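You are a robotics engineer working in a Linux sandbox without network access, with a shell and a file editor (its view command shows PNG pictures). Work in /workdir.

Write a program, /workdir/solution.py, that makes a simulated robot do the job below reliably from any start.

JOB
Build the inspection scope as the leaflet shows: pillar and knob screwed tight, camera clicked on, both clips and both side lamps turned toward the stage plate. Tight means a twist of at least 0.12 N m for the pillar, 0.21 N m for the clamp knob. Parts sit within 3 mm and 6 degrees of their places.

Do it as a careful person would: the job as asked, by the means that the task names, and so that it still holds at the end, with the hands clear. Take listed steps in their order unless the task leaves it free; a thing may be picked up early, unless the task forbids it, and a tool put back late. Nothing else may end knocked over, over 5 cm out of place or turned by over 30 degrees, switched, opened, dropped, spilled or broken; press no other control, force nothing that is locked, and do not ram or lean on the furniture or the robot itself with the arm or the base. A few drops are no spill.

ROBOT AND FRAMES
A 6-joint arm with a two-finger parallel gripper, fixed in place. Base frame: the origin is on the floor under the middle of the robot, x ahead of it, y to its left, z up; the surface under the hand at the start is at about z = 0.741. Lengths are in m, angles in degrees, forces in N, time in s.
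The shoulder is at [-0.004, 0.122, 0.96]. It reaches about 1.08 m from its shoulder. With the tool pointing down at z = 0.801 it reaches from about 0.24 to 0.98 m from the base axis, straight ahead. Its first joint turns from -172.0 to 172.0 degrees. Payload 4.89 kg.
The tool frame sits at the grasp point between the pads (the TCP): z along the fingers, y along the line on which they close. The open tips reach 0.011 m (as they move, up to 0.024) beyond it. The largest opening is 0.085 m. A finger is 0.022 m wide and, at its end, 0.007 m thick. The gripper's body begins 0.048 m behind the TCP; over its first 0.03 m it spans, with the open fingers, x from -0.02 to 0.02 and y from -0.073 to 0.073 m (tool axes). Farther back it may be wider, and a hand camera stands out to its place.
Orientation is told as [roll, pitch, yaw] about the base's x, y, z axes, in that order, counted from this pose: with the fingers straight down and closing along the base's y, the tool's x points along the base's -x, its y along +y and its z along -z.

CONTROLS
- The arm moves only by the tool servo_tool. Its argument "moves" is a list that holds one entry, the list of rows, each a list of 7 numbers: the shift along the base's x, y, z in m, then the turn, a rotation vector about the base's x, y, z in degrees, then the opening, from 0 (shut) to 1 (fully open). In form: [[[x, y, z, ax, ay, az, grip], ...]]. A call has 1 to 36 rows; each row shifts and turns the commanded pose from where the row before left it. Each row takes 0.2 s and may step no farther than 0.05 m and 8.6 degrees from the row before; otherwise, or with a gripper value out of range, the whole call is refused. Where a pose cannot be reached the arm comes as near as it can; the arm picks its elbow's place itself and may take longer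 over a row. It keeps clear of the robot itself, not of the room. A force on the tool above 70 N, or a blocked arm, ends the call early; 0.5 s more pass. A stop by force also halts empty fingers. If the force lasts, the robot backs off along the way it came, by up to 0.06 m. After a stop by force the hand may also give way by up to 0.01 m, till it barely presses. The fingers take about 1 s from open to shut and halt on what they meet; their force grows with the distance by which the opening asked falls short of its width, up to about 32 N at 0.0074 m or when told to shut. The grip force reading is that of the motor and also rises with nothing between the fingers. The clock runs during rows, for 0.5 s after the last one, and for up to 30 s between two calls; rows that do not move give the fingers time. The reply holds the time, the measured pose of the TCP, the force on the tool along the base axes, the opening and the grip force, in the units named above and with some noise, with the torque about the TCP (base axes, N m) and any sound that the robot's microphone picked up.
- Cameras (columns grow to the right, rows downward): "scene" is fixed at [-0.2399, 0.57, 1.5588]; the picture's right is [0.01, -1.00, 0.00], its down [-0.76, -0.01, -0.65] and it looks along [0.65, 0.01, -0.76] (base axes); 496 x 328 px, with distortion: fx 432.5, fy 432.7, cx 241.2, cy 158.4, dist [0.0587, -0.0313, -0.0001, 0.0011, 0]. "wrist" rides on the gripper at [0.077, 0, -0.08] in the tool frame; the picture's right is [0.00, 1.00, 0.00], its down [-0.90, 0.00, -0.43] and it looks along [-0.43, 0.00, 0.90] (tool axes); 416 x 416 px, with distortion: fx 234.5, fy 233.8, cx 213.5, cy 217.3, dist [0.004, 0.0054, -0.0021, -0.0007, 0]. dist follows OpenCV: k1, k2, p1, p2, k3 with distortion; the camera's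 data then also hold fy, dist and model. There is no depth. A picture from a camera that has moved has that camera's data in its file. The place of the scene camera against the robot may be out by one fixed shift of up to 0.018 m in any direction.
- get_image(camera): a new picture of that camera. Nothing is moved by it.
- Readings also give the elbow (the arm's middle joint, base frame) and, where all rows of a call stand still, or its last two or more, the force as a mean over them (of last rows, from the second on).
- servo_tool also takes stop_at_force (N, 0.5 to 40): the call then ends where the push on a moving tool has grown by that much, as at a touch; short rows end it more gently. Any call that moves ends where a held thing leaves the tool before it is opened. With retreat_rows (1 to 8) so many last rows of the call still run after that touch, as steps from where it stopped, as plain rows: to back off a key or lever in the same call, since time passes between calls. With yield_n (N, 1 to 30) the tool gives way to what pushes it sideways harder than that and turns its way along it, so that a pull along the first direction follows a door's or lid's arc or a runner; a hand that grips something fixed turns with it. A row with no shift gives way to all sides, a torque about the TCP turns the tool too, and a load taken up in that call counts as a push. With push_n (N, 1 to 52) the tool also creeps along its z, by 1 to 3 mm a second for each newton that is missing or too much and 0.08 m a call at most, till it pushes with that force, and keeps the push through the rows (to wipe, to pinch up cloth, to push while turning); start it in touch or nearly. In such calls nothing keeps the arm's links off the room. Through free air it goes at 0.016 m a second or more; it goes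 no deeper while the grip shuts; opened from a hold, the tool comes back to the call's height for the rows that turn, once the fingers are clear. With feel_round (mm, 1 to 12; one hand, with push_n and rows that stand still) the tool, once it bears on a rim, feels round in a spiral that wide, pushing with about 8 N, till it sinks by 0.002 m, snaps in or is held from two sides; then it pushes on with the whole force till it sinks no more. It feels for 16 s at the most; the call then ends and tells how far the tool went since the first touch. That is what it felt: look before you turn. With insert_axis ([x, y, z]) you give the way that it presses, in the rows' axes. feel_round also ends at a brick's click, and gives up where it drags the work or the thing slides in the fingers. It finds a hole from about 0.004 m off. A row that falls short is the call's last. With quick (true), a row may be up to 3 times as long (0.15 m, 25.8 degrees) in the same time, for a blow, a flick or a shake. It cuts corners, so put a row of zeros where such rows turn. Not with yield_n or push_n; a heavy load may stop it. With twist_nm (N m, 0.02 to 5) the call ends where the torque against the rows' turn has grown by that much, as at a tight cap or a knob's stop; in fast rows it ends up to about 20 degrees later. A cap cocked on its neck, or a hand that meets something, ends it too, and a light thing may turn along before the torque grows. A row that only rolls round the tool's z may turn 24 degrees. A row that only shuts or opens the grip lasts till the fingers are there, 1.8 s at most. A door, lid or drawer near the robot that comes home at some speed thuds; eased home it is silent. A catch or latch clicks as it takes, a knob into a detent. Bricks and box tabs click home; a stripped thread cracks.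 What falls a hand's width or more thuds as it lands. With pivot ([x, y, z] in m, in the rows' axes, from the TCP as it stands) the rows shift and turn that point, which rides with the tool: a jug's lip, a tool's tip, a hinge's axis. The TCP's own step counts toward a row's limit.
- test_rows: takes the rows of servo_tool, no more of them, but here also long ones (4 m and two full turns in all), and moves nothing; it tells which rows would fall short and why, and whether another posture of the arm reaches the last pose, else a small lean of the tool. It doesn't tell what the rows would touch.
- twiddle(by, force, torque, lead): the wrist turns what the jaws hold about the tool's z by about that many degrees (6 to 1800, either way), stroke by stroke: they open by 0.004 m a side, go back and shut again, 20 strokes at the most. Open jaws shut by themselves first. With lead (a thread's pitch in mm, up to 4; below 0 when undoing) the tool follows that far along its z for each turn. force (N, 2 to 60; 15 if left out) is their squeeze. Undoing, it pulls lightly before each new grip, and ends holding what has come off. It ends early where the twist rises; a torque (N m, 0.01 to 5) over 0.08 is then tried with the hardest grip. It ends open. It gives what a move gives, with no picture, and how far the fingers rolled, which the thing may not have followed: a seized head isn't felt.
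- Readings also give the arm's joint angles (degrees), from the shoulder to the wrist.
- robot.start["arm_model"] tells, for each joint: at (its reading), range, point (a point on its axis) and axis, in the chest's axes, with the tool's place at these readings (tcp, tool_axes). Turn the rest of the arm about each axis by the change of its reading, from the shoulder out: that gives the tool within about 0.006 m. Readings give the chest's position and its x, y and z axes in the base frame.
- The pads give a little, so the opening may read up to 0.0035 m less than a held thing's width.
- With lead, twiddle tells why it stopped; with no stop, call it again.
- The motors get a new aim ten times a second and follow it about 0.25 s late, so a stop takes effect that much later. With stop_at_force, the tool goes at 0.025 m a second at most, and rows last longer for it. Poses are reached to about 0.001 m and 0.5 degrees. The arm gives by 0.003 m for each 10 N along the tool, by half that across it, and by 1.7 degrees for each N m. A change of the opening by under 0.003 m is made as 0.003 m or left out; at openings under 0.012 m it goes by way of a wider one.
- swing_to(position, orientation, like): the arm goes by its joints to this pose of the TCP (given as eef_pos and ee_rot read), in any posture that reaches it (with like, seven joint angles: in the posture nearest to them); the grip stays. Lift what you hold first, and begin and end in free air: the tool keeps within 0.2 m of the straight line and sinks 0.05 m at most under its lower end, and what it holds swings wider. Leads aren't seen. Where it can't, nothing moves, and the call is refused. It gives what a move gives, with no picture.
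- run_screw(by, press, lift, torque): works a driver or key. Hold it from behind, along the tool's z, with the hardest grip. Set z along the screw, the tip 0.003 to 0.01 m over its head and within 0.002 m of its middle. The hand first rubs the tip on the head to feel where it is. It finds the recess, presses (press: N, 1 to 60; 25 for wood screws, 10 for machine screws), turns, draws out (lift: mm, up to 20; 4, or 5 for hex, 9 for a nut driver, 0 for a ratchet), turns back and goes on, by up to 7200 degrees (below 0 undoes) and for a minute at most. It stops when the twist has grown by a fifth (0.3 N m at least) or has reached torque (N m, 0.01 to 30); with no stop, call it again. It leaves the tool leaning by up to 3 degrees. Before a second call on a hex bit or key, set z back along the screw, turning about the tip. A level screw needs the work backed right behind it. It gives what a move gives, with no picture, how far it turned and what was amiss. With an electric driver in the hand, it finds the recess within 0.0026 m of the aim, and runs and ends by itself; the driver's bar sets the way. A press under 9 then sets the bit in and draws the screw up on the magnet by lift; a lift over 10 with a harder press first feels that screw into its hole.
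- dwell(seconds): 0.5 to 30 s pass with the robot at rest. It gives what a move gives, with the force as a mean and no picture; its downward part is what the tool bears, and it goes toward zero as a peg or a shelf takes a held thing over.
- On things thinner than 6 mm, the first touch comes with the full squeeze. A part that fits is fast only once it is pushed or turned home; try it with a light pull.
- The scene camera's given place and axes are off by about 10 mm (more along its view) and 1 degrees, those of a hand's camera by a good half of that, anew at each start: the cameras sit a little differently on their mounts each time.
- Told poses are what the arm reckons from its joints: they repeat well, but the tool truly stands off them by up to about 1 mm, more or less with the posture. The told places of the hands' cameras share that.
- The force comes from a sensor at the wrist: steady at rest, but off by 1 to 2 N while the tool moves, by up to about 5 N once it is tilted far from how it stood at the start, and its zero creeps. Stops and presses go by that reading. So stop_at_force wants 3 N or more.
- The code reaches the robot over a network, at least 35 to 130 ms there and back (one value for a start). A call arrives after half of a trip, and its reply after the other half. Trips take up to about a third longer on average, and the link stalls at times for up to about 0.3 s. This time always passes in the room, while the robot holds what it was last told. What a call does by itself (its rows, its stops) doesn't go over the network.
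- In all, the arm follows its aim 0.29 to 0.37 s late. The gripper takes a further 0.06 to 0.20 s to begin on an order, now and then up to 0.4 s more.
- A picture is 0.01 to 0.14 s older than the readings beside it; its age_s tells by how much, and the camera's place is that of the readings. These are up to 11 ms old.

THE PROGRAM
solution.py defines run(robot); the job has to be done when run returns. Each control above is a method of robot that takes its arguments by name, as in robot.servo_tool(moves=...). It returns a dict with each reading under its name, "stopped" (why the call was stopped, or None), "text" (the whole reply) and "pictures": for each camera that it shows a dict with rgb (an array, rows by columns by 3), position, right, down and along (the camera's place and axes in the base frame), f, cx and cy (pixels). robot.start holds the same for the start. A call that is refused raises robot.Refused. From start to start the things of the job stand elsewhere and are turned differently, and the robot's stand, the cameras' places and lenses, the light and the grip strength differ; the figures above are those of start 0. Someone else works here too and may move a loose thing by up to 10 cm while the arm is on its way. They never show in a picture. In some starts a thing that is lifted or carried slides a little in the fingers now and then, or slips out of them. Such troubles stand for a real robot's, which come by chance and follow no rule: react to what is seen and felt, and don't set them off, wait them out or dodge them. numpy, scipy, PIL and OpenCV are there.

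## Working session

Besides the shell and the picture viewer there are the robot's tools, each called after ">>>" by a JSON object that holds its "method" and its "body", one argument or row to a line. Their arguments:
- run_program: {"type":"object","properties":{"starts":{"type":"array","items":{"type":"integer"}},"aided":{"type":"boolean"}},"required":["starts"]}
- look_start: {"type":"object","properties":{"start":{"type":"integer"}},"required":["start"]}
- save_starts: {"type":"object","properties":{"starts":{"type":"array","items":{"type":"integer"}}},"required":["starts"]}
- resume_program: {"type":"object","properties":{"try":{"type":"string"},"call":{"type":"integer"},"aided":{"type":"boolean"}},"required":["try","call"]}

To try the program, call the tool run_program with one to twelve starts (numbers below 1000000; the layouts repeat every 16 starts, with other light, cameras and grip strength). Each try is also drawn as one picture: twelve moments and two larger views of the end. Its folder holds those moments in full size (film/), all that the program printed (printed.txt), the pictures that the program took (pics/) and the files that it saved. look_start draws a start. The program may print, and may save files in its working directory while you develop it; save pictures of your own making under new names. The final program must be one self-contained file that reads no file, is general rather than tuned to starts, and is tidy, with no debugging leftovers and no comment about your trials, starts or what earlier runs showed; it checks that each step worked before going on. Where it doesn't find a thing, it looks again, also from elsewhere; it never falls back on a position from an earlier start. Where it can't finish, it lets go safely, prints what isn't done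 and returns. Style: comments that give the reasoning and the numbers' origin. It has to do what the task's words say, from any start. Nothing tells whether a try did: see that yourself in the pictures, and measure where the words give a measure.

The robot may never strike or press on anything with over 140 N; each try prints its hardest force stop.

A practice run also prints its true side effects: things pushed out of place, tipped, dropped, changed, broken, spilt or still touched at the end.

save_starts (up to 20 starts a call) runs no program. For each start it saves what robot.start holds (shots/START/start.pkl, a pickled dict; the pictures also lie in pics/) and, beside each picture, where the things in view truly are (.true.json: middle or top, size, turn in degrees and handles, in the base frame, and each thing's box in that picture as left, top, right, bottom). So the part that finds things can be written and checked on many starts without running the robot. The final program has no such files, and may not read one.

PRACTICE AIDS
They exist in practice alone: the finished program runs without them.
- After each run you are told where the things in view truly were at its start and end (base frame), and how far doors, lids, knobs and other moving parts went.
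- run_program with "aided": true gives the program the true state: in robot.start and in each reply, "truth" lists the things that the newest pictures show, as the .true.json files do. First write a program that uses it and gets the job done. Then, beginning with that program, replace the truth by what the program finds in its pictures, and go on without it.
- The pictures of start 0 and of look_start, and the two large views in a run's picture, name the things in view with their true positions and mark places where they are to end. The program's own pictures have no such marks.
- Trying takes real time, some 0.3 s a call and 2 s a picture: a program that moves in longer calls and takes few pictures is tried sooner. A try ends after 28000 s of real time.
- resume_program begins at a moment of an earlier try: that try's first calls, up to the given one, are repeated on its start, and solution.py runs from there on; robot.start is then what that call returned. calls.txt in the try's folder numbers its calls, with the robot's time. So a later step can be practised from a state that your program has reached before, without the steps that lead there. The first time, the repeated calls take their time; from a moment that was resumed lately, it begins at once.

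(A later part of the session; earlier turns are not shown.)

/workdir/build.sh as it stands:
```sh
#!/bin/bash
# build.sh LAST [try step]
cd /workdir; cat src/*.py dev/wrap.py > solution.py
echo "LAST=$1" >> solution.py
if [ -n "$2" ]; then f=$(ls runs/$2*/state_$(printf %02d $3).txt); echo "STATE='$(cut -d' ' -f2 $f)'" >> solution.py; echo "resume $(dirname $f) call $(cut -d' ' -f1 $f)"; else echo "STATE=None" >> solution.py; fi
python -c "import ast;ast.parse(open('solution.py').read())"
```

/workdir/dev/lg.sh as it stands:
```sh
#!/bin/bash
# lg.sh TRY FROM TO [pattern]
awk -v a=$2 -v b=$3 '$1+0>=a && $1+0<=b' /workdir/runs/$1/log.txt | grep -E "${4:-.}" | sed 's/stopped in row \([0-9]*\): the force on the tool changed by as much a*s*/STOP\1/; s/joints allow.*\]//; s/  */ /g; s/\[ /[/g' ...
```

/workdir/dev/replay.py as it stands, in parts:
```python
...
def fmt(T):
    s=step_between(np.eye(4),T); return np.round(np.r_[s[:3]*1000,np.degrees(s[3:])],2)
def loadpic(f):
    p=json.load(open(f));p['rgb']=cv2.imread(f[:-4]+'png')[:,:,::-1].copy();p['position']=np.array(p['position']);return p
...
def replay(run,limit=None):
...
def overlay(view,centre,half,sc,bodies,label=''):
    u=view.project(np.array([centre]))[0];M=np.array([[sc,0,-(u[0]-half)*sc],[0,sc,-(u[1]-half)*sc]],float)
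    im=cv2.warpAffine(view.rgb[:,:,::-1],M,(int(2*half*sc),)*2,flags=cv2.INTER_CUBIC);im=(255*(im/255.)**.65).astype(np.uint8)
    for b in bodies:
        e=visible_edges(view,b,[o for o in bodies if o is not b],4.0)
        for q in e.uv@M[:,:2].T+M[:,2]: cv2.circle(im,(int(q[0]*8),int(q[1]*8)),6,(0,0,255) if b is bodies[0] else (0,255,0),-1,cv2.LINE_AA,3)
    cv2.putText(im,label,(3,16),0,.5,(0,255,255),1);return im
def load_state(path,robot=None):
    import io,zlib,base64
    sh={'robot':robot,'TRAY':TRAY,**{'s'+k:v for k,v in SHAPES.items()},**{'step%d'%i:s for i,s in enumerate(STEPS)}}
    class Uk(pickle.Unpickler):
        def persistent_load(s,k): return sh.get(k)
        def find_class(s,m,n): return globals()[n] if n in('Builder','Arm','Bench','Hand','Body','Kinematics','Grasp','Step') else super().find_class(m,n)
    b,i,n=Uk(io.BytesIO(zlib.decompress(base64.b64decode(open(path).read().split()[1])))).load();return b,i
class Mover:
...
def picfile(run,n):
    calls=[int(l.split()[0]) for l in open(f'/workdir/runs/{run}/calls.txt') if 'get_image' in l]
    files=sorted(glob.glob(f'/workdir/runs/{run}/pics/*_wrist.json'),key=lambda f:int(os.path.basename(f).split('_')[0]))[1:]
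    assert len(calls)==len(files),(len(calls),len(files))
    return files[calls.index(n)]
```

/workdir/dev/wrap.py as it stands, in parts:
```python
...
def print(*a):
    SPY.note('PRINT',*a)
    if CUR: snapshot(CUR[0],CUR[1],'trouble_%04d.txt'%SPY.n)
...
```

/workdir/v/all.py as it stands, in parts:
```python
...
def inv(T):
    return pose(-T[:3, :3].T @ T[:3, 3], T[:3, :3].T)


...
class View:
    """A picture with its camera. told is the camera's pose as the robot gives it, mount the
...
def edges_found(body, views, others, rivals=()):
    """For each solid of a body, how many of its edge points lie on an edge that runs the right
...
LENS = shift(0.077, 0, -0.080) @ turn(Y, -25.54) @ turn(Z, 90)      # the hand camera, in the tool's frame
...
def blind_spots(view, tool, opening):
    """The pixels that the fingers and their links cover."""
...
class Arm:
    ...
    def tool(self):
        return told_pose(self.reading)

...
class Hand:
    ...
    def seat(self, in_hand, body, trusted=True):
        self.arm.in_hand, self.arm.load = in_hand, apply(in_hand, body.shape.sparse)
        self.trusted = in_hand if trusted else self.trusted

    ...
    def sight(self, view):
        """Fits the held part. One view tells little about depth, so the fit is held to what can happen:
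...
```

```bash
cd /workdir && dev/lg.sh 026_start29 715 795 'sight|PRINT|plan|took|home|confirm|exam|set_down|recov|STOP|stopped|snap|front' 150; cat src/65_bench.py
```

```text
715 confirm adapter True 0.68 [-1.31 -0.1 0.02 5.09 0.7 166.11]
721 examine camera True 0.65 [-0.04 -0.09 -0.77 0. 0. -0.05] tilt 0 [197. -69. 27.]
723 front 0.00 yaw 23
725 front 0.56 yaw 23
725 plan camera 0.0 lean 0/0 True [0. 0. 24.8]
732 took camera w45.9 [0.46 0. 0.57 0. 0.14 -0. ]
734 sight camera 0.78 [0.04 -0.06 -0.25 -0.03 -0.35 -0.03]
735 travel/carry [636.7 496.5 1049. ] F [0. 0.5 0.2] M [-7 3 -4] w19.2 stopped in row 10: the held thing left the tool; the command heard: thud
735 PRINT camera: stopped in row 10: the held thing left the tool; the commanded pose is now the measured one
738 confirm camera False 0.78 [195.76 58.08 51.23 -0.12 -0.36 70.31]
750 examine camera True 0.67 [-0.15 0.33 0.13 0.6 0.27 0. ] tilt 0 [195. -73. 27.]
750 recovered camera
756 examine camera True 0.70 [0.02 -0.16 -0.38 -0. -0.02 0.14] tilt 0 [195. -73. 27.]
758 front 0.00 yaw 23
760 front 0.56 yaw 23
760 plan camera 0.0 lean 0/0 True [0. 0. 24.8]
767 took camera w45.9 [0.08 0. -0.02 0. -0.06 -0. ]
769 sight camera 0.76 [0.29 -0.04 -0.45 0.03 -0.41 -0.11]
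771 sight camera 0.73 [-0.21 0.17 0.25 0.03 0.01 0.52]
774 sight camera 0.73 [0.07 -0.04 -0.16 -0.07 0.07 -0.11]
777 sight camera 0.72 [-0.01 -0.01 0. 0. 0.01 -0.05]
779 home [0.26 -0.26 -0.65] [-0.11 -0.2 2.53]
787 press/click [460.9 597.6 994.4] F [-1.8 -2. 16.6] M [-18 11 -1] w45.9 heard: snap
793 confirm camera True 0.72 [1.03 0.18 -1.55 0.59 -0.13 -0.17]


# ---------------------------------------------------------------- what lies where

# The loose parts, the most telling first: what is found no longer passes for something else.
KIT = ("base", "pillar", "rod", "washer", "camera", "lens arm", "knob", "adapter", "ring lamp", "lens",
       "long sleeve", "plate", "short sleeve", "lamp", "lamp", "clip", "clip")
ROUND = {"pillar", "rod", "plate", "long sleeve", "short sleeve", "washer", "knob", "lens", "adapter"}

# The sides that a part may have down: as it is laid out, and besides that after a fall.
LAID_OUT = {"clip": [(0.25, 0, -1), Y, -Y], "lamp": [Y, -Y], "adapter": [-Z, X], "rod": []}
FALLEN = {"pillar": [X], "rod": [X], "long sleeve": [X], "short sleeve": [X], "lens": [X, Z], "knob": [Z, X],
          "adapter": [Z], "camera": [X, Z], "clip": [(0.45, 0, 1)]}

# Likenesses: a part scores 0.4 to 0.8, a shiny one at times 0.3; other things score under 0.35, a bare place under 0.17.
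SURE, LIKELY, STILL_THERE, GONE = 0.5, 0.36, 0.27, 0.17


@functools.lru_cache(maxsize=None)
def rests_of(name, fallen):
    """A part's resting poses, each with the yaws that look different."""
    shape, rests = SHAPES[name], []
    for down in LAID_OUT.get(name, [-Z]) + FALLEN.get(name, []) * fallen:
        rest = shape.resting(down)
        round_trip = 360 if abs(rest[2, 2]) < 0.999 else 1 if name in ROUND else 90 if name == "camera" else 360
        rests.append((rest, range(0, round_trip, 10 if shape.radius > 0.06 else 15)))
    return rests


class Bench:
    """Keeps track of the things on the bench."""
    OVERVIEW = ((0.40, -0.28), (0.17, -0.28), (-0.08, -0.28), (-0.32, -0.28), (-0.34, 0.04),
                (-0.12, -0.08), (0.12, -0.06), (0.33, 0.14), (0.38, -0.08))      # on the mat, round the leaflet

    def __init__(self, arm):
        self.arm = arm
        self.mat = self.leaflet = self.tint = None
        self.wall_margin = self.leaflet_margin = 0.045      # the fixed camera places things no better
        self.tray = self.base = self.held = None
        self.loose, self.built = [], []
        self.missing = [(name, None) for name in KIT]      # each with its last known place
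        self.handled = set()                                # only what was in the hand is likely to have fallen
        self.close_views = []                               # of the body that was last examined
        self._terrain = None, None

    # ------------------------------------------------------------ the map

    def bodies(self):
        return [b for b in (self.tray, self.base, *self.built, *self.loose) if b]

    def around(self, body):
        """What may hide a body."""
        return neighbours(body, self.bodies() + [b for b in (self.held,) if b])

    def terrain(self, without=None):
        bodies = [Body(MAT, self.mat), Body(SURROUNDINGS, self.mat @ shift(x=-self.wall_margin))]
        bodies += [Body(LEAFLET_ROOM, self.leaflet @ shift(x, -self.leaflet_margin)) for x in (-self.leaflet_margin, self.leaflet_margin)]
        bodies += [b for b in self.bodies() if b is not without]
        unknown = max((SHAPES[name].corners[:, 2].max() + 0.01 for name, _ in self.missing), default=-1.0)
        key = unknown, np.array([b.T for b in bodies]).tobytes()
        if key != self._terrain[0]:
            self._terrain = key, Terrain(self.mat, bodies, unknown)
        return self._terrain[1]

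    def ground(self):
        """The terrain of what a part may lie on."""
        return Terrain(self.mat, [Body(MAT, self.mat)] + [Body(SLABS[b.name], b.T) for b in (self.tray, self.base) if b])

    def ahead(self, point):
        """The tool pointing down at a point, with the roll joint in the middle of its range."""
        x, y, _ = point - self.arm.kinematics.foot
        return turn(Z, np.degrees(np.arctan2(y, x)) - 10) @ DOWN

    # ------------------------------------------------------------ looking

    def look(self, target, distance, **how):
        view = self.arm.look(target, distance, self.terrain(), **how)
        return self.checked(view) if self.tint is not None else view

    def looks(self, targets, distance, **how):
        """Views of those of the targets that the arm can look at."""
        views = []
        for target in targets:
            try:
                views.append(self.look(target, distance, **{"like": self.ahead(target), **how}))
            except NoWay:
                continue
        return views

    def checked(self, view):
        """Paints a new view, and doubts whatever it ought to show and doesn't."""
        paint(view, self.tint)
        if self.held:
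            self.held.T = view.tool @ self.arm.in_hand
        for body in [b for b in (self.base, *self.loose) if b]:
            points, others = apply(body.T, body.shape.sparse[::4]), self.around(body)
            shown = view.shows(view.project(points)) & (apply(inv(view.T), points)[:, 2] > 0.03)
            for other in others:
                shown[shown] = ~other.hides(view.eye, points[shown])
            if shown.mean() > 0.6 and np.linalg.norm(view.eye - body.middle) < min(0.6, 16 * body.shape.radius):
                probe = Body(body.shape, body.T)
                fit(probe, [view], others, spread_about(pose(body.middle), body, 2, 3), reaches=(4, 2))
                body.doubted |= likeness(probe, [view], others) < GONE
        return view

    def overview(self):
        targets = [apply(self.mat, (x, y, 0)) for x, y in self.OVERVIEW]
        return self.looks(targets, 0.33, like=self.mat @ turn(Z, 90) @ DOWN, where=(0, -0.25), size=0.2)

    # ------------------------------------------------------------ the first survey

    def survey(self, scene):
        """Finds the mat in the fixed camera's view, then everything on it with the hand camera."""
        paint(scene, mat_tint([scene]))
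        mat, _ = find_rectangle([scene], "teal", ["wood"], MAT_SIZE, shift(z=MAT_LEVEL), 1.4, 0.005, np.arange(180))
        self.mat = mat @ turn(Z, 180 * (mat[:3, 1] @ (mat[:3, 3] - self.arm.kinematics.foot) < 0))
        self.find_leaflet([scene], self.mat @ shift(-0.02, 0.15), 0.06)
        while self.wall_margin > 0 and not self.arm.is_free(self.terrain()):      # the arm can't be in the wall
            self.wall_margin -= 0.01
        views = self.overview()
        pads = view_of_pads(views)
        self.remount(rough_mount(pads), views)
        self.tint = mat_tint(views)
        for view in views:
            paint(view, self.tint)
        self.find_mat(views)
        self.find_leaflet(views, self.leaflet, 0.03)
        self.wall_margin, self.leaflet_margin = 0.006, 0.004
        self.find_tray(views)
        self.take_stock(views, SURE, fallen=False)
        if self.base is None:
            self.recover("base")
        more = []
        for spin, lean, way in ((0, 30, -90), (-70, 35, 180), (-120, 0, 0), (0, 25, 90), (70, 35, 0), (120, 0, 0)):
            ahead = self.ahead(self.base.middle)
            like = turn(turn(Z, way)[:3, :3] @ -ahead[:3, 0], lean) @ turn(Z, spin) @ ahead
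            more += self.looks([self.base.T[:3, 3]], 0.24, like=like, where=(0, -0.25), size=0.15)
        self.remount(fine_mount(self.arm.mount, pads, views + more, self.base, self.around(self.base)), views + more)
        self.base.T = aligned(self.base.T, Z)
        self.mat[2, 3] = self.leaflet[2, 3] = (self.base.T[2, 3] - 0.014 + MAT_LEVEL) / 2
        self.find_mat(views)
        self.find_tray(views + more)
        for body in self.loose:
            self.settle(body, showing(body, views + more), 0.006)
        self.take_stock(views + more, SURE, fallen=False, examine=True)

    def remount(self, mount, views):
        self.arm.mount = mount
        for view in views:
            view.T = view.told @ mount
            view.blind = blind_spots(view, view.tool, view.opening)

    def find_mat(self, views):
        self.mat, _ = find_rectangle(views, "teal", ["wood"], MAT_SIZE, self.mat, 0.48, 0.002, np.arange(-3, 3.1, 0.25))

    def find_leaflet(self, views, about, reach):
        tries = [Body(LEAFLET, about @ shift(x, y)) for x in (-reach, 0, reach) for y in (-0.7 * reach, 0, 0.7 * reach)]
        weight = spread((reach / MM, reach / MM, 1), (0.5, 0.5, 10))
        self.leaflet = max(tries, key=lambda b: fit(b, views, weight=weight, reaches=(14, 8, 4, 2))).T

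    def find_tray(self, views):
        T, share = find_rectangle(views, "tray", ["wood", "teal"], TRAY_SIZE, self.mat @ shift(z=0.005), 0.5, 0.003,
                                  np.arange(-90, 90, 1.5))
        if share > 0.5:
            tries = [Body(TRAY, T @ turn(Z, yaw), "tray") for yaw in (0, 180)]
            for body in tries:
                fit(body, showing(body, views, 6), self.loose, spread((5, 5, 0.5), (0.1, 0.1, 2)), reaches=(5, 3, 2))
            self.tray = max(tries, key=lambda b: likeness(b, showing(b, views, 6), self.loose))

    # ------------------------------------------------------------ finding parts

    def finder(self, views, fallen):
        finder = Finder(views, self.mat)
        finder.explain(Body(LEAFLET_ROOM, self.leaflet))
        for body in self.bodies():
            finder.explain(body, slab=body is self.tray or body is self.base and fallen)
        return finder

    def take_stock(self, views, sure, fallen, examine=False, names=KIT):
        """Searches views for the missing parts. Unless they are sure, finds count only after a close look."""
        finder, ground = self.finder(views, fallen), self.ground()
        for entry in [entry for entry in self.missing if entry[0] in names]:
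            name, shape = entry[0], SHAPES[entry[0]]
            rests = rests_of(name, fallen)
            found = finder.find(name, shape, rests, ground, 10 if name in ("clip", "rod") else 4) if rests else []
            if name == "rod":                                   # any long edge looks like it, but goes on past its ends
                for body in found:
                    body.likeness += 0.1 - 0.8 * max(likeness(Body(shape, body.T @ shift(z=z)), showing(body, views)) for z in (-0.1, 0.1))
            if name in ON_TRAY and self.tray:
                home = Body(shape, self.tray.T @ pose(np.array(ON_TRAY[name]) * MM), name)
                self.settle(home, showing(home, views), 0.003)
                home.likeness += 0.23                           # its holder speaks for it
                found.append(home)
            tried = []
            for body in sorted(found, key=lambda b: -b.likeness):
                if body.likeness < GONE + 0.05 or len(tried) == 4 * examine + 1:
                    break
                if all(np.linalg.norm(body.middle - place) > 0.02 for place in tried):
                    tried.append(body.middle)
                    if body.likeness > sure or examine and self.examine(body, fallen, LIKELY):
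                        self.missing = [e for e in self.missing if e is not entry]
                        self.add(body)
                        finder.explain(body)
                        break

    def add(self, body):
        if body.name == "base":
            self.base = body
            for part in self.built:
                part.T = body.T @ part.seat
        else:
            self.loose.append(body)

    def lose(self, body):
        """Strikes a part from the map; it has to be searched for."""
        self.loose = [b for b in self.loose if b is not body]
        self.base = None if body is self.base else self.base
        self.missing.append((body.name, body.middle))

    def recover(self, name):
        """Searches for a missing part: round its last place, all over, and then closely, strip by strip."""
        count = sum(n == name for n, _ in self.missing)
        near = next(place for n, place in self.missing if n == name)
        sweeps = [self.overview]
        if near is not None:
            middle = np.r_[near[:2], self.mat[2, 3]]
            ring = [middle + self.mat[:3, :3] @ (x, y, 0) for x, y in ((0, 0), (0.09, 0.05), (0, -0.1), (-0.09, 0.05))]
            sweeps.insert(0, lambda: self.looks(ring, 0.25, size=0.06))
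        for y in (-0.27, -0.11, 0.05, 0.21):
            strip = [apply(self.mat, (x * np.sign(np.sin(20 * y)), y, 0)) for x in np.linspace(-0.42, 0.42, 6)]
            sweeps.append(lambda strip=strip: self.looks([p for p in strip if self.terrain().above(p) > -0.17], 0.2, size=0.05))
        for k, sweep in enumerate(sweeps):
            views = sweep()
            if views:
                self.take_stock(views, 1, name in self.handled or k > 1, examine=True, names=[name])
            if sum(n == name for n, _ in self.missing) < count:
                return
        raise Hopeless(f"the {name} is nowhere to be seen")

    def update(self):
        """Looks into every doubt, and finds whatever is missing."""
        for _ in range(40):
            doubted = next((b for b in (self.base, *self.loose) if b and b.doubted), None)
            if self.missing:
                self.recover(min(self.missing, key=lambda entry: KIT.index(entry[0]))[0])
            elif doubted is None:
                return
            elif not self.examine(doubted):
                self.lose(doubted)

    def settle(self, body, views, doubt):
        """Fits a body on the bench to views. Where it nearly rests on one of its sides, it rests quite so."""
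        if not views:
            return 0.0
        riders = self.built if body.name == "base" else []
        for part in riders:
            part.T = body.T @ part.seat
        others = [b for b in self.around(body) if b not in riders]
        weight = spread_about(pose(body.middle), body, (4, 4, 1.2), (5, 5, 10))
        fit(body, views, others, weight, reaches=reaches_for(body, views, doubt), riders=riders)
        body.likeness = likeness(body, views, others + riders)
        free, lying = (body.likeness, body.T), tilt_of(body.T) > 3
        rest = body.shape.resting(-body.T[2, :3]) if lying else np.eye(4)
        if tilt_of(body.T @ inv(rest)) < 15 and (body.name != "rod" or tilt_of(body.T) > 45):      # it leans in its holder
            level = aligned(body.T @ inv(rest), Z, apply(rest, body.shape.middle)) @ rest
            weight = spread_about(pose(body.middle), body, (4, 4, 1.2), (0.4, 0.4, 10) if lying else (0.05, 0.05, 10))
            fit(body, views, others, weight, level, (3, 2, 2), riders)
            body.likeness = likeness(body, views, others + riders)
            if lying and not riders and body.likeness < free[0] - 0.05:      # it leans on something
                body.likeness, body.T = free
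        return body.likeness

    def examine(self, body, fallen=False, enough=STILL_THERE):
        """Looks closely at a body from two sides, or four if it is hard to make out, and fits it. Tells
        whether it is really there."""
        distance, size = 0.125 + body.shape.radius, body.shape.radius + 0.01 + 0.12 * (body.name == "base")
        views = []
        for _ in range(2):
            count = len(views)
            for right in (-0.3, 0.3):
                views += self.looks([body.middle], distance, like=None if views else self.ahead(body.middle),
                                    where=(right, -0.25), apart=views, size=size)
            if len(views) > count and self.settle(body, views, 0.006) < SURE + 0.05 and body.name != "base":
                self.rescan(body, views, fallen or body.name in self.handled)
            if not GONE < body.likeness < SURE + 0.03:
                break
        body.doubted, self.close_views = False, views
        return body.likeness > enough

    def rescan(self, body, views, fallen):
        """Tries all the ways in which a part may lie at about its place, and keeps the best."""
        ground, place = self.ground(), pose(body.middle)
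        poses = [ground.carrying(body.shape, place @ turn(Z, yaw) @ rest) for rest, yaws in rests_of(body.name, fallen)
                 for yaw in np.arange(0, yaws.stop, 8)]
        best = body.likeness, body.T
        for T in scan(body.shape, poses, lattice(X, Y, 0.016, 0.0016), views, 6):
            body.T = T
            best = max(best, (self.settle(body, views, 0.003) - 0.02, body.T), key=lambda pair: pair[0])
        body.likeness, body.T = best
```

```bash
cd /workdir && cat src/75_steps.py; for r in runs/026*; do echo $r $(grep -E "=====|confirm (lamp|clip)" $r/log.txt | awk '/=====/{if(l)printf "%s | ",l; l=""} /confirm/{l=$3" "$5" "$NF; if($NF=="]")l=$3" "$5" "$(NF-1)}'); done
```

```text
# ---------------------------------------------------------------- the leaflet's steps

class Step:
    """A part's seat in the base's frame, in mm. rims: how far above its seat it meets each rim that
    it has to pass; mate: the part with the lowest of them. drop: a thin part may be let go this far
    over its seat, since the tips can't follow it down. A screw has the torque that makes it tight
    (N m), its pitch, and the height over its seat at which its thread begins."""

    def __init__(self, name, at, z, rims, mate=None, yaw=0.0, drop=0.0, torque=0.0, pitch=0.0, thread=0.0):
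        self.name, self.mate, self.drop = name, mate, drop * MM
        self.torque, self.pitch, self.thread = torque, pitch * MM, thread * MM
        self.seat = pose((np.array(at) + Z * z) * MM) @ turn(Z, yaw)
        self.rims = [rim * MM for rim in rims]


def toward_stage(at):
    return np.degrees(np.arctan2(STAGE_AT[1] - at[1], STAGE_AT[0] - at[0]))


STEPS = [Step("pillar", PILLAR_AT, 0, [12], torque=0.12, pitch=1.25, thread=5.5),
         Step("rod", ROD_AT, 0, [22]),
         Step("plate", STAGE_AT, 0, [3.2], drop=3.5),
         Step("long sleeve", PILLAR_AT, 0, [128], "pillar"),
         *(Step("clip", at, 0.7, [7.3], yaw=toward_stage(at)) for at in CLIPS_AT),
         Step("ring lamp", PILLAR_AT, 60, [72, 68], "pillar"),
         Step("short sleeve", PILLAR_AT, 78, [50], "pillar"),
         Step("lens arm", PILLAR_AT, 108, [24, 20], "pillar"),
         Step("washer", PILLAR_AT, 130, [18], "pillar", drop=6),
         Step("knob", PILLAR_AT, 136, [12], "pillar", torque=0.21, pitch=1.0, thread=6.5),
         *(Step("lamp", at, 1.5, [12.5], yaw=toward_stage(at)) for at in LAMPS_AT),
         Step("lens", STAGE_AT, 82, [48], "lens arm"),
         Step("adapter", STAGE_AT, 158, [18], "lens"),
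         Step("camera", STAGE_AT, 194, [6], "adapter")]

# These can still be turned in their seats, and are if they are off by more than so many degrees:
# half the 6 allowed, or what moves an arm's ring by 2 mm.
SWIVELS = {"clip": 2.5, "lamp": 3, "camera": 3, "ring lamp": 1.5, "lens arm": 1.5}
runs/026_start18 clip 0.65 0.17] | clip 0.56 -0.31] | lamp 0.48 0.25] | lamp 0.49 -1.36] |
runs/026_start19 clip 0.66 0.06] | clip 0.55 0.14] | lamp 0.49 -2.91] | lamp 0.41 -1.43] |
runs/026_start23 clip 0.68 -0.54] | clip 0.67 -0.35] | lamp 0.57 -2.13] | lamp 0.49 -0.97] |
runs/026_start27 clip 0.68 0.52] | clip 0.62 -0.62] | lamp 0.48 -0.72] | lamp 0.43 -0.06] |
runs/026_start29 clip 0.64 0.37] | clip 0.56 -0.21] | lamp 0.48 -1.12] | lamp 0.43 1.79] |
runs/026_start31 clip 0.72 1.22] | clip 0.71 -0.34] | lamp 0.51 1.65] | lamp 0.57 1. |
runs/026_start42 clip 0.60 0.24] | clip 0.58 0.17] | lamp 0.50 1.55] | lamp 0.49 -0.47] |
runs/026_start49 clip 0.66 1.37] | clip 0.54 -0.71] | lamp 0.44 0.87] | lamp 0.48 -0.17] |
```

```bash
cd /workdir && cat > dev/t36.py <<'EOF'
exec(open('/workdir/dev/replay.py').read())
run,tr=sys.argv[1:3];calls=list(map(int,sys.argv[3:]))
b,i=load_state(f'/workdir/runs/{run}/trouble_{int(tr):04d}.txt',Mover());arm,hand=b.arm,b.hand;body=b.bench.held
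T0=inv(hand.grasp.T);hand.seat(T0,body);c=hand.grasp.contact
for n in calls:
    p=loadpic(picfile(run,n));p['position']=p['position']-np.median(arm.offsets,axis=0);v=View(p,arm.mount)
    v.tool,v.opening=v.told@inv(LENS),arm.opening;v.blind=blind_spots(v,v.tool,v.opening)
    body.T=v.tool@arm.in_hand;hand.sight(v);print(n,'%.2f'%body.likeness,fmt(inv(T0@c)@arm.in_hand@c))
EOF
python dev/t36.py 026_start42 237 75 78 81 84 87 239 241; python dev/t36.py 026_start42 641 633 635 638;  python dev/t36.py 026_start49 176 165 167 170; python dev/t36.py 026_start49 243 231 234 237; python dev/t36.py 026_start42 1094 1091 1094; ./build.sh 16;  cat src/*.py > v/all.py; python dev/undef.py v/all.py | grep -v "unused local"
```

```text
75 0.35 [-0.33 -0.03 -0.68 -0.03 -0.05  0.14]
78 0.33 [-0.11 -0.34  0.03  0.2   0.48  0.18]
81 0.32 [ 0.06 -0.26 -3.79  0.16 -0.34  0.  ]
84 0.30 [ 0.17 -0.25 -3.82  0.24 -0.52 -0.02]
87 0.32 [ 0.07 -0.26 -3.89  0.27 -0.13 -0.05]
239 0.33 [-0.16 -0.43 -4.21 -0.06 -0.2  -0.02]
241 0.39 [-0.2  -0.43 -4.3  -0.03  0.01  0.16]
633 0.57 [ 0.07 -0.02 -0.35  0.05  0.48 -0.21]
635 0.65 [ 0.28 -0.04 -0.42  0.1   1.41  0.43]
638 0.51 [ 0.21  0.04 -0.32  0.08  1.44 -1.05]
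165 0.64 [ 0.06 -0.03  0.11 -0.17  0.57  0.46]
167 0.67 [ 0.18 -0.02 -0.1   0.01  0.75  0.52]
170 0.55 [ 0.1  -0.09 -0.06  0.11  0.62 -0.8 ]
231 0.55 [ 0.39  0.03 -0.3   0.02  0.79  0.4 ]
234 0.66 [ 0.7  -0.04 -0.23  0.09  1.37  0.51]
237 0.52 [ 0.57  0.02 -0.09  0.06  1.42 -1.08]
1091 0.28 [ 0.04 -0.07  0.24  0.09 -0.09 -0.65]
1094 0.27 [-0.14  0.11  0.49  0.25 -0.    4.13]
undefined SPY strokes
unused globals ['run']
unused attrs set() {'__init__'}
```

```bash
cd /workdir && cat > /tmp/p.py <<'EOF'
s=open('/workdir/dev/t36.py').read()
s=s.replace("for n in calls:","""oh=has_shifted;ims=[]
def has_shifted(old,new,view,others):
    r=oh(old,new,view,others);print('   ',r,'%.2f %.2f'%(old.likeness,new.likeness),[edges_found(a,[view],others,[b]).sum(1).round(1) for a,b in((new,old),(old,new))],fmt(inv(old.T@c)@new.T@c))
    ims.append(overlay(view,old.middle,70,2,[old,new],'%.2f'%new.likeness));cv2.imwrite('/workdir/v/a.png',np.hstack(ims[:5]));return r
for n in calls:""")
open('/workdir/dev/t37.py','w').write(s)
EOF
python /tmp/p.py; python dev/t37.py 026_start42 1094 1091 1094 1096 1098
```

```text
    False 0.28 0.30 [array([0.7, 1. ]), array([0., 0.])] [ 0.6  -0.03  0.22  0.06 -2.32 -0.04]
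    False 0.28 0.30 [array([0.8, 1. ]), array([0., 0.])] [-0.06 -0.06  0.09  0.02 -2.24 -0.22]
    False 0.28 0.31 [array([1., 4.]), array([0.6, 4. ])] [ 0.01 -0.05  0.22  0.03 -5.39 -0.61]
    False 0.28 0.32 [array([3.1, 7. ]), array([1.9, 6. ])] [-0.71 -0.04  0.2   0.11 -7.62 -1.13]
    False 0.28 0.28 [array([0., 0.]), array([0., 0.])] [ 0.73  0.01  0.01 -0.02  1.08  0.72]
1091 0.28 [ 0.04 -0.07  0.24  0.09 -0.09 -0.65]
    False 0.27 0.33 [array([0.1, 4. ]), array([0.1, 3. ])] [ 0.08 -0.16  0.25  0.22 -3.99  1.39]
    False 0.27 0.31 [array([0.5, 7. ]), array([0.3, 5. ])] [-0.32 -0.23  0.1  -0.29 -4.91 -4.06]
    False 0.27 0.33 [array([0.2, 5. ]), array([0.9, 6. ])] [-0.71 -0.2   0.11 -0.39 -6.99 -4.47]
    False 0.27 0.33 [array([1.1, 5. ]), array([0.7, 4. ])] [-1.18 -0.17  0.07 -0.41 -8.56 -4.88]
    False 0.27 0.28 [array([0.1, 4. ]), array([0.3, 4. ])] [-0.33 -0.13 -0.02 -0.05 -1.62 -2.68]
1094 0.27 [-0.14  0.11  0.49  0.25 -0.    4.13]
    False 0.29 0.33 [array([0.3, 4. ]), array([0.3, 4. ])] [-0.34 -0.18  0.14  0.19 -2.98  2.22]
    False 0.29 0.31 [array([0.3, 6. ]), array([0.3, 4. ])] [-0.45 -0.22  0.1  -0.29 -4.46 -4.07]
    False 0.29 0.32 [array([0.2, 5. ]), array([1.1, 6. ])] [-0.63 -0.26  0.15 -0.36 -6.44 -4.53]
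    False 0.29 0.33 [array([1.1, 4. ]), array([0.6, 3. ])] [-1.43 -0.17  0.09 -0.38 -8.53 -5.04]
    False 0.29 0.31 [array([0.8, 2. ]), array([0.8, 1. ])] [-0.2  -0.15 -0.09  0.26  3.3   0.67]
1096 0.29 [-0.17  0.11  0.41  0.21  0.03  4.27]
    False 0.26 0.28 [array([0.6, 5. ]), array([0.9, 7. ])] [ 0.44 -0.39  0.33  0.03 -4.87 -1.29]
    False 0.26 0.28 [array([1.8, 8. ]), array([1., 7.])] [-0.64 -0.3   0.06 -0.25 -5.81 -3.97]
    False 0.26 0.26 [array([1.1, 8. ]), array([1., 7.])] [-0.47 -0.29 -0.02 -0.24 -3.6  -4.02]
    True 0.26 0.44 [array([20.2, 44. ]), array([10.5, 53. ])] [ -0.44   0.32   1.29   0.78 -17.42  -8.45]
1098 0.44 [ -0.65   0.48   1.6    1.31 -17.2   -5.92]
```

View /workdir/v/a.png

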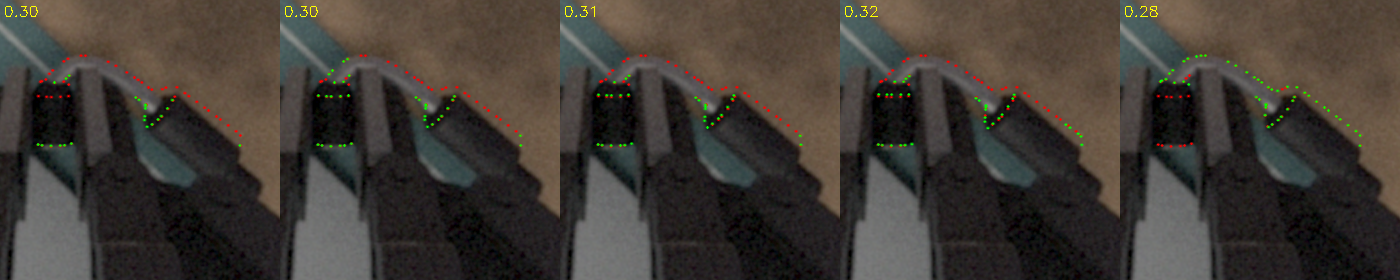

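>>> {"method": "run_program", "body": {
  "starts": [20,32,44,40,46,37,38,41,65]
}}

```text
start 20: the program ran to its end; ended at 2172 s after 849 calls; force stops 0; side effects: none; picture: runs/027_start20/film.png
truly, at the start (base frame, m): scope base middle [0.466, 0.631, 0.76], turned -41.0 degrees; stage plate middle [0.3, 0.674, 0.746], turned -19.0 degrees; stage clip middle [0.564, 0.559, 0.752], turned -111.0 degrees; side lamp middle [0.527, 0.301, 0.753], turned -54.0 degrees; stage clip middle [0.325, 0.647, 0.748], turned -116.0 degrees; side lamp middle [0.869, 0.519, 0.749], turned -149.0 degrees; guide rod middle [0.71, 0.487, 0.813], turned -45.0 degrees; long sleeve middle [0.739, 0.563, 0.772], turned 135.0 degrees; short sleeve middle [0.563, 0.76, 0.757], turned 113.0 degrees; ring lamp middle [0.411, 0.829, 0.751], turned -44.0 degrees; lens arm middle [0.303, 0.879, 0.753], turned -75.0 degrees; top washer middle [0.607, 0.293, 0.757], turned -45.0 degrees; zoom lens middle [0.353, 0.502, 0.789], turned -69.0 degrees; camera adapter middle [0.699, 0.601, 0.762], turned 168.0 degrees; pillar middle [0.755, 0.442, 0.821], turned -45.0 degrees; clamp knob middle [0.394, 0.451, 0.755], turned -45.0 degrees
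truly, at the end (base frame, m): scope base middle [0.466, 0.632, 0.76], turned -41.0 degrees; stage plate middle [0.451, 0.615, 0.76], turned 140.0 degrees; stage clip middle [0.478, 0.593, 0.767], turned 139.0 degrees; side lamp middle [0.434, 0.683, 0.793], turned -76.0 degrees; stage clip middle [0.425, 0.638, 0.767], turned -41.0 degrees; guide rod middle [0.524, 0.698, 0.822], turned 19.0 degrees; long sleeve middle [0.504, 0.675, 0.786], turned 157.0 degrees; short sleeve middle [0.504, 0.675, 0.849], turned 47.0 degrees; ring lamp middle [0.479, 0.646, 0.825], turned -41.0 degrees; lens arm middle [0.482, 0.651, 0.875], turned -43.0 degrees; top washer middle [0.505, 0.676, 0.889], turned 175.0 degrees; zoom lens middle [0.45, 0.617, 0.884], turned -9.0 degrees; camera adapter middle [0.449, 0.617, 0.933], turned -168.0 degrees; clamp knob middle [0.504, 0.675, 0.905], turned 178.0 degrees; video camera middle [0.449, 0.617, 0.972], turned -43.0 degrees

start 32: the program ran to its end; ended at 3014 s after 1428 calls; force stops 0; side effects: none; picture: runs/027_start32/film.png
truly, at the start (base frame, m): scope base middle [0.487, 0.727, 0.76], turned -45.0 degrees; stage plate middle [0.318, 0.658, 0.746], turned 103.0 degrees; stage clip middle [0.341, 0.613, 0.747], turned -172.0 degrees; side lamp middle [0.411, 0.426, 0.749], turned 148.0 degrees; stage clip middle [0.508, 0.482, 0.755], turned -67.0 degrees; side lamp middle [0.532, 0.607, 0.75], turned 100.0 degrees; guide rod middle [0.71, 0.557, 0.813], turned -45.0 degrees; long sleeve middle [0.695, 0.501, 0.777], turned -159.0 degrees; short sleeve middle [0.401, 0.601, 0.757], turned 150.0 degrees; ring lamp middle [0.359, 0.861, 0.751], turned 132.0 degrees; lens arm middle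 [0.2, 0.905, 0.753], turned -94.0 degrees; top washer middle [0.607, 0.363, 0.757], turned -45.0 degrees; zoom lens middle [0.205, 0.747, 0.789], turned -32.0 degrees; camera adapter middle [0.819, 0.596, 0.762], turned 77.0 degrees; pillar middle [0.755, 0.512, 0.821], turned -45.0 degrees; clamp knob middle [0.378, 0.497, 0.755], turned -176.0 degrees
truly, at the end (base frame, m): scope base middle [0.487, 0.727, 0.76], turned -45.0 degrees; stage plate middle [0.472, 0.711, 0.76], turned 37.0 degrees; stage clip middle [0.447, 0.736, 0.767], turned -43.0 degrees; side lamp middle [0.538, 0.699, 0.792], turned 171.0 degrees; stage clip middle [0.496, 0.687, 0.767], turned 135.0 degrees; side lamp middle [0.458, 0.778, 0.792], turned -81.0 degrees; guide rod middle [0.549, 0.79, 0.822], turned -41.0 degrees; long sleeve middle [0.528, 0.768, 0.786], turned -128.0 degrees; short sleeve middle [0.528, 0.768, 0.849], turned -151.0 degrees; ring lamp middle [0.501, 0.741, 0.825], turned -45.0 degrees; lens arm middle [0.505, 0.744, 0.875], turned -43.0 degrees; top washer middle [0.529, 0.768, 0.889], turned 58.0 degrees; zoom lens middle [0.473, 0.71, 0.884], turned -164.0 degrees; camera adapter middle [0.473, 0.71, 0.933], turned -120.0 degrees; clamp knob middle [0.528, 0.769, 0.905], turned 55.0 degrees; video camera middle [0.473, 0.71, 0.972], turned -44.0 degrees

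start 44: the program ran to its end; ended at 2572 s after 1181 calls; force stops 0; side effects: none; picture: runs/027_start44/film.png
truly, at the start (base frame, m): scope base middle [0.593, 0.678, 0.76], turned -54.0 degrees; stage plate middle [0.497, 0.491, 0.746], turned -133.0 degrees; stage clip middle [0.674, 0.209, 0.75], turned 49.0 degrees; side lamp middle [0.749, 0.25, 0.747], turned 111.0 degrees; stage clip middle [0.441, 0.598, 0.75], turned 134.0 degrees; side lamp middle [0.775, 0.321, 0.75], turned -76.0 degrees; guide rod middle [0.781, 0.486, 0.813], turned -45.0 degrees; long sleeve middle [0.868, 0.574, 0.772], turned -117.0 degrees; short sleeve middle [0.54, 0.309, 0.757], turned 23.0 degrees; ring lamp middle [0.4, 0.753, 0.751], turned -55.0 degrees; lens arm middle [0.392, 0.935, 0.753], turned 163.0 degrees; top washer middle [0.677, 0.293, 0.757], turned -45.0 degrees; zoom lens middle [0.318, 0.599, 0.789], turned 15.0 degrees; camera adapter middle [0.616, 0.256, 0.762], turned 13.0 degrees; pillar middle [0.826, 0.441, 0.821], turned -45.0 degrees; clamp knob middle [0.402, 0.486, 0.755], turned -44.0 degrees
truly, at the end (base frame, m): scope base middle [0.593, 0.678, 0.76], turned -54.0 degrees; stage plate middle [0.576, 0.665, 0.76], turned -53.0 degrees; side lamp middle [0.572, 0.732, 0.792], turned -89.0 degrees; stage clip middle [0.555, 0.693, 0.767], turned -54.0 degrees; guide rod middle [0.664, 0.729, 0.822], turned -64.0 degrees; long sleeve middle [0.639, 0.712, 0.786], turned -112.0 degrees; short sleeve middle [0.64, 0.712, 0.849], turned -110.0 degrees; ring lamp middle [0.607, 0.69, 0.825], turned -56.0 degrees; lens arm middle [0.612, 0.693, 0.875], turned -55.0 degrees; top washer middle [0.64, 0.712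, 0.889], turned 74.0 degrees; zoom lens middle [0.574, 0.667, 0.884], turned -84.0 degrees; camera adapter middle [0.575, 0.667, 0.933], turned 81.0 degrees; clamp knob middle [0.639, 0.712, 0.905], turned -11.0 degrees; video camera middle [0.574, 0.666, 0.973], turned -55.0 degrees

start 40: the program ran to its end; ended at 418 s after 200 calls; force stops 0; side effects: none; picture: runs/027_start40/film.png
truly, at the start (base frame, m): scope base middle [0.514, 0.669, 0.76], turned -47.0 degrees; stage plate middle [0.437, 0.921, 0.746], turned 93.0 degrees; stage clip middle [0.417, 0.548, 0.75], turned 123.0 degrees; side lamp middle [0.701, 0.615, 0.752], turned 105.0 degrees; stage clip middle [0.58, 0.504, 0.755], turned -95.0 degrees; side lamp middle [0.468, 0.373, 0.747], turned 15.0 degrees; guide rod middle [0.745, 0.522, 0.813], turned -45.0 degrees; long sleeve middle [0.31, 0.631, 0.772], turned 48.0 degrees; short sleeve middle [0.572, 0.303, 0.757], turned -68.0 degrees; ring lamp middle [0.362, 0.79, 0.751], turned -54.0 degrees; lens arm middle [0.206, 0.808, 0.753], turned -27.0 degrees; top washer middle [0.642, 0.328, 0.757], turned -45.0 degrees; zoom lens middle [0.33, 0.542, 0.789], turned -28.0 degrees; camera adapter middle [0.616, 0.433, 0.767], turned -40.0 degrees; pillar middle [0.79, 0.477, 0.821], turned -45.0 degrees; clamp knob middle [0.778, 0.591, 0.755], turned 72.0 degrees
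truly, at the end (base frame, m): scope base middle [0.514, 0.669, 0.76], turned -47.0 degrees; stage plate middle [0.437, 0.921, 0.746], turned 93.0 degrees; stage clip middle [0.417, 0.548, 0.75], turned 123.0 degrees; side lamp middle [0.701, 0.615, 0.752], turned 105.0 degrees; stage clip middle [0.58, 0.504, 0.755], turned -95.0 degrees; side lamp middle [0.468, 0.373, 0.747], turned 15.0 degrees; guide rod middle [0.745, 0.522, 0.813], turned -45.0 degrees; long sleeve middle [0.31, 0.631, 0.772], turned 48.0 degrees; short sleeve middle [0.572, 0.303, 0.757], turned -68.0 degrees; ring lamp middle [0.362, 0.79, 0.751], turned -54.0 degrees; lens arm middle [0.206, 0.808, 0.753], turned -27.0 degrees; top washer middle [0.642, 0.328, 0.757], turned -45.0 degrees; zoom lens middle [0.33, 0.542, 0.789], turned -28.0 degrees; camera adapter middle [0.616, 0.433, 0.767], turned -40.0 degrees; pillar middle [0.79, 0.477, 0.821], turned -46.0 degrees; clamp knob middle [0.778, 0.591, 0.755], turned 72.0 degrees
FAILED at 0 pillar <run_path>.Hopeless: the clip is nowhere to be seen

start 46: the program ran to its end; ended at 1935 s after 784 calls; force stops 0; side effects: none; picture: runs/027_start46/film.png
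truly, at the start (base frame, m): scope base middle [0.512, 0.585, 0.76], turned -46.0 degrees; stage plate middle [0.392, 0.47, 0.746], turned -45.0 degrees; stage clip middle [0.458, 0.36, 0.75], turned -13.0 degrees; side lamp middle [0.212, 0.616, 0.749], turned 159.0 degrees; stage clip middle [0.296, 0.463, 0.745], turned 133.0 degrees; side lamp middle [0.647, 0.322, 0.754], turned -53.0 degrees; guide rod middle [0.753, 0.458, 0.813], turned -41.0 degrees; long sleeve middle [0.601, 0.47, 0.777], turned 115.0 degrees; short sleeve middle [0.828, 0.539, 0.757], turned 137.0 degrees; ring lamp middle [0.372, 0.704, 0.751], turned 174.0 degrees; lens arm middle [0.24, 0.839, 0.753], turned 9.0 degrees; top washer middle [0.664, 0.257, 0.757], turned -41.0 degrees; zoom lens middle [0.193, 0.711, 0.789], turned -152.0 degrees; camera adapter middle [0.755, 0.574, 0.762], turned -132.0 degrees; pillar middle [0.802, 0.416, 0.821], turned -41.0 degrees; clamp knob middle [0.704, 0.339, 0.76], turned -86.0 degrees
truly, at the end (base frame, m): scope base middle [0.512, 0.585, 0.76], turned -46.0 degrees; stage plate middle [0.495, 0.569, 0.76], turned -21.0 degrees; stage clip middle [0.519, 0.545, 0.767], turned 134.0 degrees; side lamp middle [0.484, 0.638, 0.793], turned -79.0 degrees; stage clip middle [0.472, 0.594, 0.767], turned -48.0 degrees; side lamp middle [0.564, 0.555, 0.793], turned 168.0 degrees; guide rod middle [0.576, 0.645, 0.822], turned 102.0 degrees; long sleeve middle [0.554, 0.625, 0.786], turned 155.0 degrees; short sleeve middle [0.554, 0.625, 0.849], turned 168.0 degrees; ring lamp middle [0.525, 0.599, 0.825], turned -48.0 degrees; lens arm middle [0.529, 0.603, 0.875], turned -48.0 degrees; top washer middle [0.554, 0.625, 0.889], turned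 49.0 degrees; zoom lens middle [0.494, 0.571, 0.884], turned -157.0 degrees; camera adapter middle [0.494, 0.571, 0.933], turned -64.0 degrees; clamp knob middle [0.554, 0.625, 0.905], turned 101.0 degrees; video camera middle [0.494, 0.571, 0.972], turned -48.0 degrees

start 37: the program ran to its end; ended at 1963 s after 795 calls; force stops 0; side effects: none; picture: runs/027_start37/film.png
truly, at the start (base frame, m): scope base middle [0.365, 0.653, 0.76], turned -45.0 degrees; stage plate middle [0.212, 0.56, 0.746], turned 91.0 degrees; stage clip middle [0.479, 0.272, 0.75], turned -173.0 degrees; side lamp middle [0.529, 0.444, 0.754], turned 53.0 degrees; stage clip middle [0.608, 0.34, 0.755], turned -29.0 degrees; side lamp middle [0.392, 0.367, 0.749], turned 29.0 degrees; guide rod middle [0.66, 0.478, 0.813], turned -49.0 degrees; long sleeve middle [0.293, 0.811, 0.772], turned 50.0 degrees; short sleeve middle [0.59, 0.661, 0.757], turned 160.0 degrees; ring lamp middle [0.179, 0.771, 0.751], turned 47.0 degrees; lens arm middle [0.354, 0.931, 0.753], turned 127.0 degrees; top washer middle [0.544, 0.292, 0.757], turned -49.0 degrees; zoom lens middle [0.125, 0.646, 0.789], turned -149.0 degrees; camera adapter middle [0.601, 0.5, 0.767], turned -103.0 degrees; pillar middle [0.702, 0.43, 0.821], turned -49.0 degrees; clamp knob middle [0.755, 0.544, 0.755], turned -149.0 degrees
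truly, at the end (base frame, m): scope base middle [0.365, 0.653, 0.76], turned -45.0 degrees; stage plate middle [0.349, 0.637, 0.76], turned 161.0 degrees; stage clip middle [0.374, 0.613, 0.767], turned 135.0 degrees; side lamp middle [0.337, 0.704, 0.792], turned -80.0 degrees; stage clip middle [0.325, 0.663, 0.767], turned -45.0 degrees; side lamp middle [0.416, 0.624, 0.792], turned 170.0 degrees; guide rod middle [0.428, 0.715, 0.822], turned 83.0 degrees; long sleeve middle [0.406, 0.694, 0.786], turned 62.0 degrees; short sleeve middle [0.407, 0.694, 0.849], turned 162.0 degrees; ring lamp middle [0.379, 0.667, 0.825], turned -46.0 degrees; lens arm middle [0.383, 0.671, 0.875], turned -45.0 degrees; top washer middle [0.407, 0.694, 0.889], turned -90.0 degrees; zoom lens middle [0.35, 0.638, 0.884], turned 49.0 degrees; camera adapter middle [0.35, 0.638, 0.933], turned -84.0 degrees; clamp knob middle [0.406, 0.694, 0.905], turned 121.0 degrees; video camera middle [0.35, 0.638, 0.972], turned -45.0 degrees

start 38: the program ran to its end; ended at 1974 s after 782 calls; force stops 0; side effects: none; picture: runs/027_start38/film.png
truly, at the start (base frame, m): scope base middle [0.534, 0.539, 0.76], turned -43.0 degrees; stage plate middle [0.251, 0.673, 0.746], turned -171.0 degrees; stage clip middle [0.699, 0.589, 0.75], turned -125.0 degrees; side lamp middle [0.693, 0.419, 0.754], turned 70.0 degrees; stage clip middle [0.831, 0.261, 0.748], turned 29.0 degrees; side lamp middle [0.507, 0.307, 0.749], turned -163.0 degrees; guide rod middle [0.78, 0.416, 0.813], turned -45.0 degrees; long sleeve middle [0.758, 0.375, 0.777], turned 159.0 degrees; short sleeve middle [0.76, 0.196, 0.756], turned -59.0 degrees; ring lamp middle [0.479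, 0.711, 0.751], turned -45.0 degrees; lens arm middle [0.394, 0.859, 0.753], turned 17.0 degrees; top washer middle [0.677, 0.222, 0.757], turned -45.0 degrees; zoom lens middle [0.369, 0.477, 0.789], turned -28.0 degrees; camera adapter middle [0.464, 0.397, 0.762], turned 112.0 degrees; pillar middle [0.826, 0.371, 0.821], turned -45.0 degrees; clamp knob middle [0.684, 0.133, 0.755], turned 111.0 degrees
truly, at the end (base frame, m): scope base middle [0.534, 0.54, 0.76], turned -42.0 degrees; stage plate middle [0.518, 0.523, 0.76], turned -78.0 degrees; stage clip middle [0.544, 0.5, 0.767], turned 139.0 degrees; side lamp middle [0.503, 0.59, 0.792], turned -76.0 degrees; stage clip middle [0.493, 0.547, 0.767], turned -42.0 degrees; guide rod middle [0.593, 0.605, 0.822], turned 94.0 degrees; long sleeve middle [0.572, 0.583, 0.786], turned -91.0 degrees; short sleeve middle [0.572, 0.582, 0.849], turned 58.0 degrees; ring lamp middle [0.546, 0.554, 0.825], turned -43.0 degrees; lens arm middle [0.55, 0.558, 0.875], turned -42.0 degrees; top washer middle [0.573, 0.583, 0.889], turned -107.0 degrees; zoom lens middle [0.519, 0.524, 0.884], turned 57.0 degrees; camera adapter middle [0.519, 0.524, 0.933], turned -94.0 degrees; clamp knob middle [0.572, 0.583, 0.905], turned 69.0 degrees; video camera middle [0.519, 0.523, 0.972], turned -42.0 degrees

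start 41: the program ran to its end; ended at 1816 s after 719 calls; force stops 0; side effects: none; picture: runs/027_start41/film.png
truly, at the start (base frame, m): scope base middle [0.509, 0.523, 0.76], turned -45.0 degrees; stage plate middle [0.207, 0.622, 0.746], turned 71.0 degrees; stage clip middle [0.361, 0.37, 0.75], turned -143.0 degrees; side lamp middle [0.271, 0.589, 0.749], turned 114.0 degrees; stage clip middle [0.527, 0.242, 0.75], turned -5.0 degrees; side lamp middle [0.432, 0.372, 0.749], turned 146.0 degrees; guide rod middle [0.76, 0.382, 0.813], turned -41.0 degrees; long sleeve middle [0.697, 0.434, 0.777], turned -81.0 degrees; short sleeve middle [0.835, 0.431, 0.757], turned 167.0 degrees; ring lamp middle [0.406, 0.669, 0.751], turned -19.0 degrees; lens arm middle [0.316, 0.832, 0.753], turned -84.0 degrees; top washer middle [0.671, 0.182, 0.757], turned -41.0 degrees; zoom lens middle [0.289, 0.476, 0.789], turned -80.0 degrees; camera adapter middle [0.522, 0.289, 0.767], turned -75.0 degrees; pillar middle [0.809, 0.34, 0.821], turned -41.0 degrees; clamp knob middle [0.714, 0.322, 0.76], turned -170.0 degrees
truly, at the end (base frame, m): scope base middle [0.509, 0.524, 0.76], turned -45.0 degrees; stage plate middle [0.493, 0.507, 0.76], turned -23.0 degrees; stage clip middle [0.518, 0.484, 0.767], turned 135.0 degrees; side lamp middle [0.56, 0.496, 0.792], turned 168.0 degrees; stage clip middle [0.468, 0.533, 0.767], turned -45.0 degrees; side lamp middle [0.481, 0.575, 0.792], turned -76.0 degrees; guide rod middle [0.571, 0.586, 0.822], turned 164.0 degrees; long sleeve middle [0.55, 0.565, 0.786], turned -121.0 degrees; short sleeve middle [0.55, 0.565, 0.849], turned -81.0 degrees; ring lamp middle [0.521, 0.539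, 0.825], turned -47.0 degrees; lens arm middle [0.526, 0.541, 0.875], turned -46.0 degrees; top washer middle [0.55, 0.565, 0.889], turned -40.0 degrees; zoom lens middle [0.493, 0.509, 0.884], turned 136.0 degrees; camera adapter middle [0.493, 0.508, 0.933], turned -44.0 degrees; clamp knob middle [0.55, 0.565, 0.905], turned -124.0 degrees; video camera middle [0.493, 0.508, 0.972], turned -46.0 degrees

start 65: the program ran to its end; ended at 2414 s after 981 calls; force stops 0; side effects: none; picture: runs/027_start65/film.png
truly, at the start (base frame, m): scope base middle [0.45, 0.518, 0.76], turned -46.0 degrees; stage plate middle [0.267, 0.558, 0.746], turned 123.0 degrees; stage clip middle [0.703, 0.24, 0.747], turned -22.0 degrees; side lamp middle [0.785, 0.352, 0.753], turned -64.0 degrees; stage clip middle [0.218, 0.589, 0.747], turned -126.0 degrees; side lamp middle [0.557, 0.134, 0.753], turned 122.0 degrees; guide rod middle [0.674, 0.381, 0.813], turned -45.0 degrees; long sleeve middle [0.757, 0.266, 0.771], turned -121.0 degrees; short sleeve middle [0.639, 0.146, 0.756], turned 100.0 degrees; ring lamp middle [0.38, 0.671, 0.751], turned -57.0 degrees; lens arm middle [0.173, 0.683, 0.753], turned 178.0 degrees; top washer middle [0.571, 0.187, 0.757], turned -45.0 degrees; zoom lens middle [0.149, 0.537, 0.789], turned 25.0 degrees; camera adapter middle [0.438, 0.296, 0.767], turned -23.0 degrees; pillar middle [0.72, 0.335, 0.821], turned -45.0 degrees; clamp knob middle [0.779, 0.44, 0.755], turned -56.0 degrees
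truly, at the end (base frame, m): scope base middle [0.45, 0.519, 0.76], turned -45.0 degrees; stage plate middle [0.434, 0.503, 0.76], turned -58.0 degrees; stage clip middle [0.41, 0.528, 0.767], turned -44.0 degrees; side lamp middle [0.502, 0.49, 0.793], turned 169.0 degrees; stage clip middle [0.458, 0.478, 0.767], turned 136.0 degrees; side lamp middle [0.422, 0.57, 0.792], turned -76.0 degrees; long sleeve middle [0.491, 0.559, 0.786], turned -62.0 degrees; short sleeve middle [0.491, 0.559, 0.849], turned -8.0 degrees; ring lamp middle [0.463, 0.533, 0.825], turned -46.0 degrees; lens arm middle [0.467, 0.537, 0.875], turned -47.0 degrees; top washer middle [0.491, 0.56, 0.889], turned 163.0 degrees; zoom lens middle [0.433, 0.506, 0.884], turned -113.0 degrees; camera adapter middle [0.432, 0.506, 0.933], turned 14.0 degrees; clamp knob middle [0.491, 0.559, 0.905], turned -166.0 degrees; video camera middle [0.432, 0.506, 0.972], turned -47.0 degrees
```

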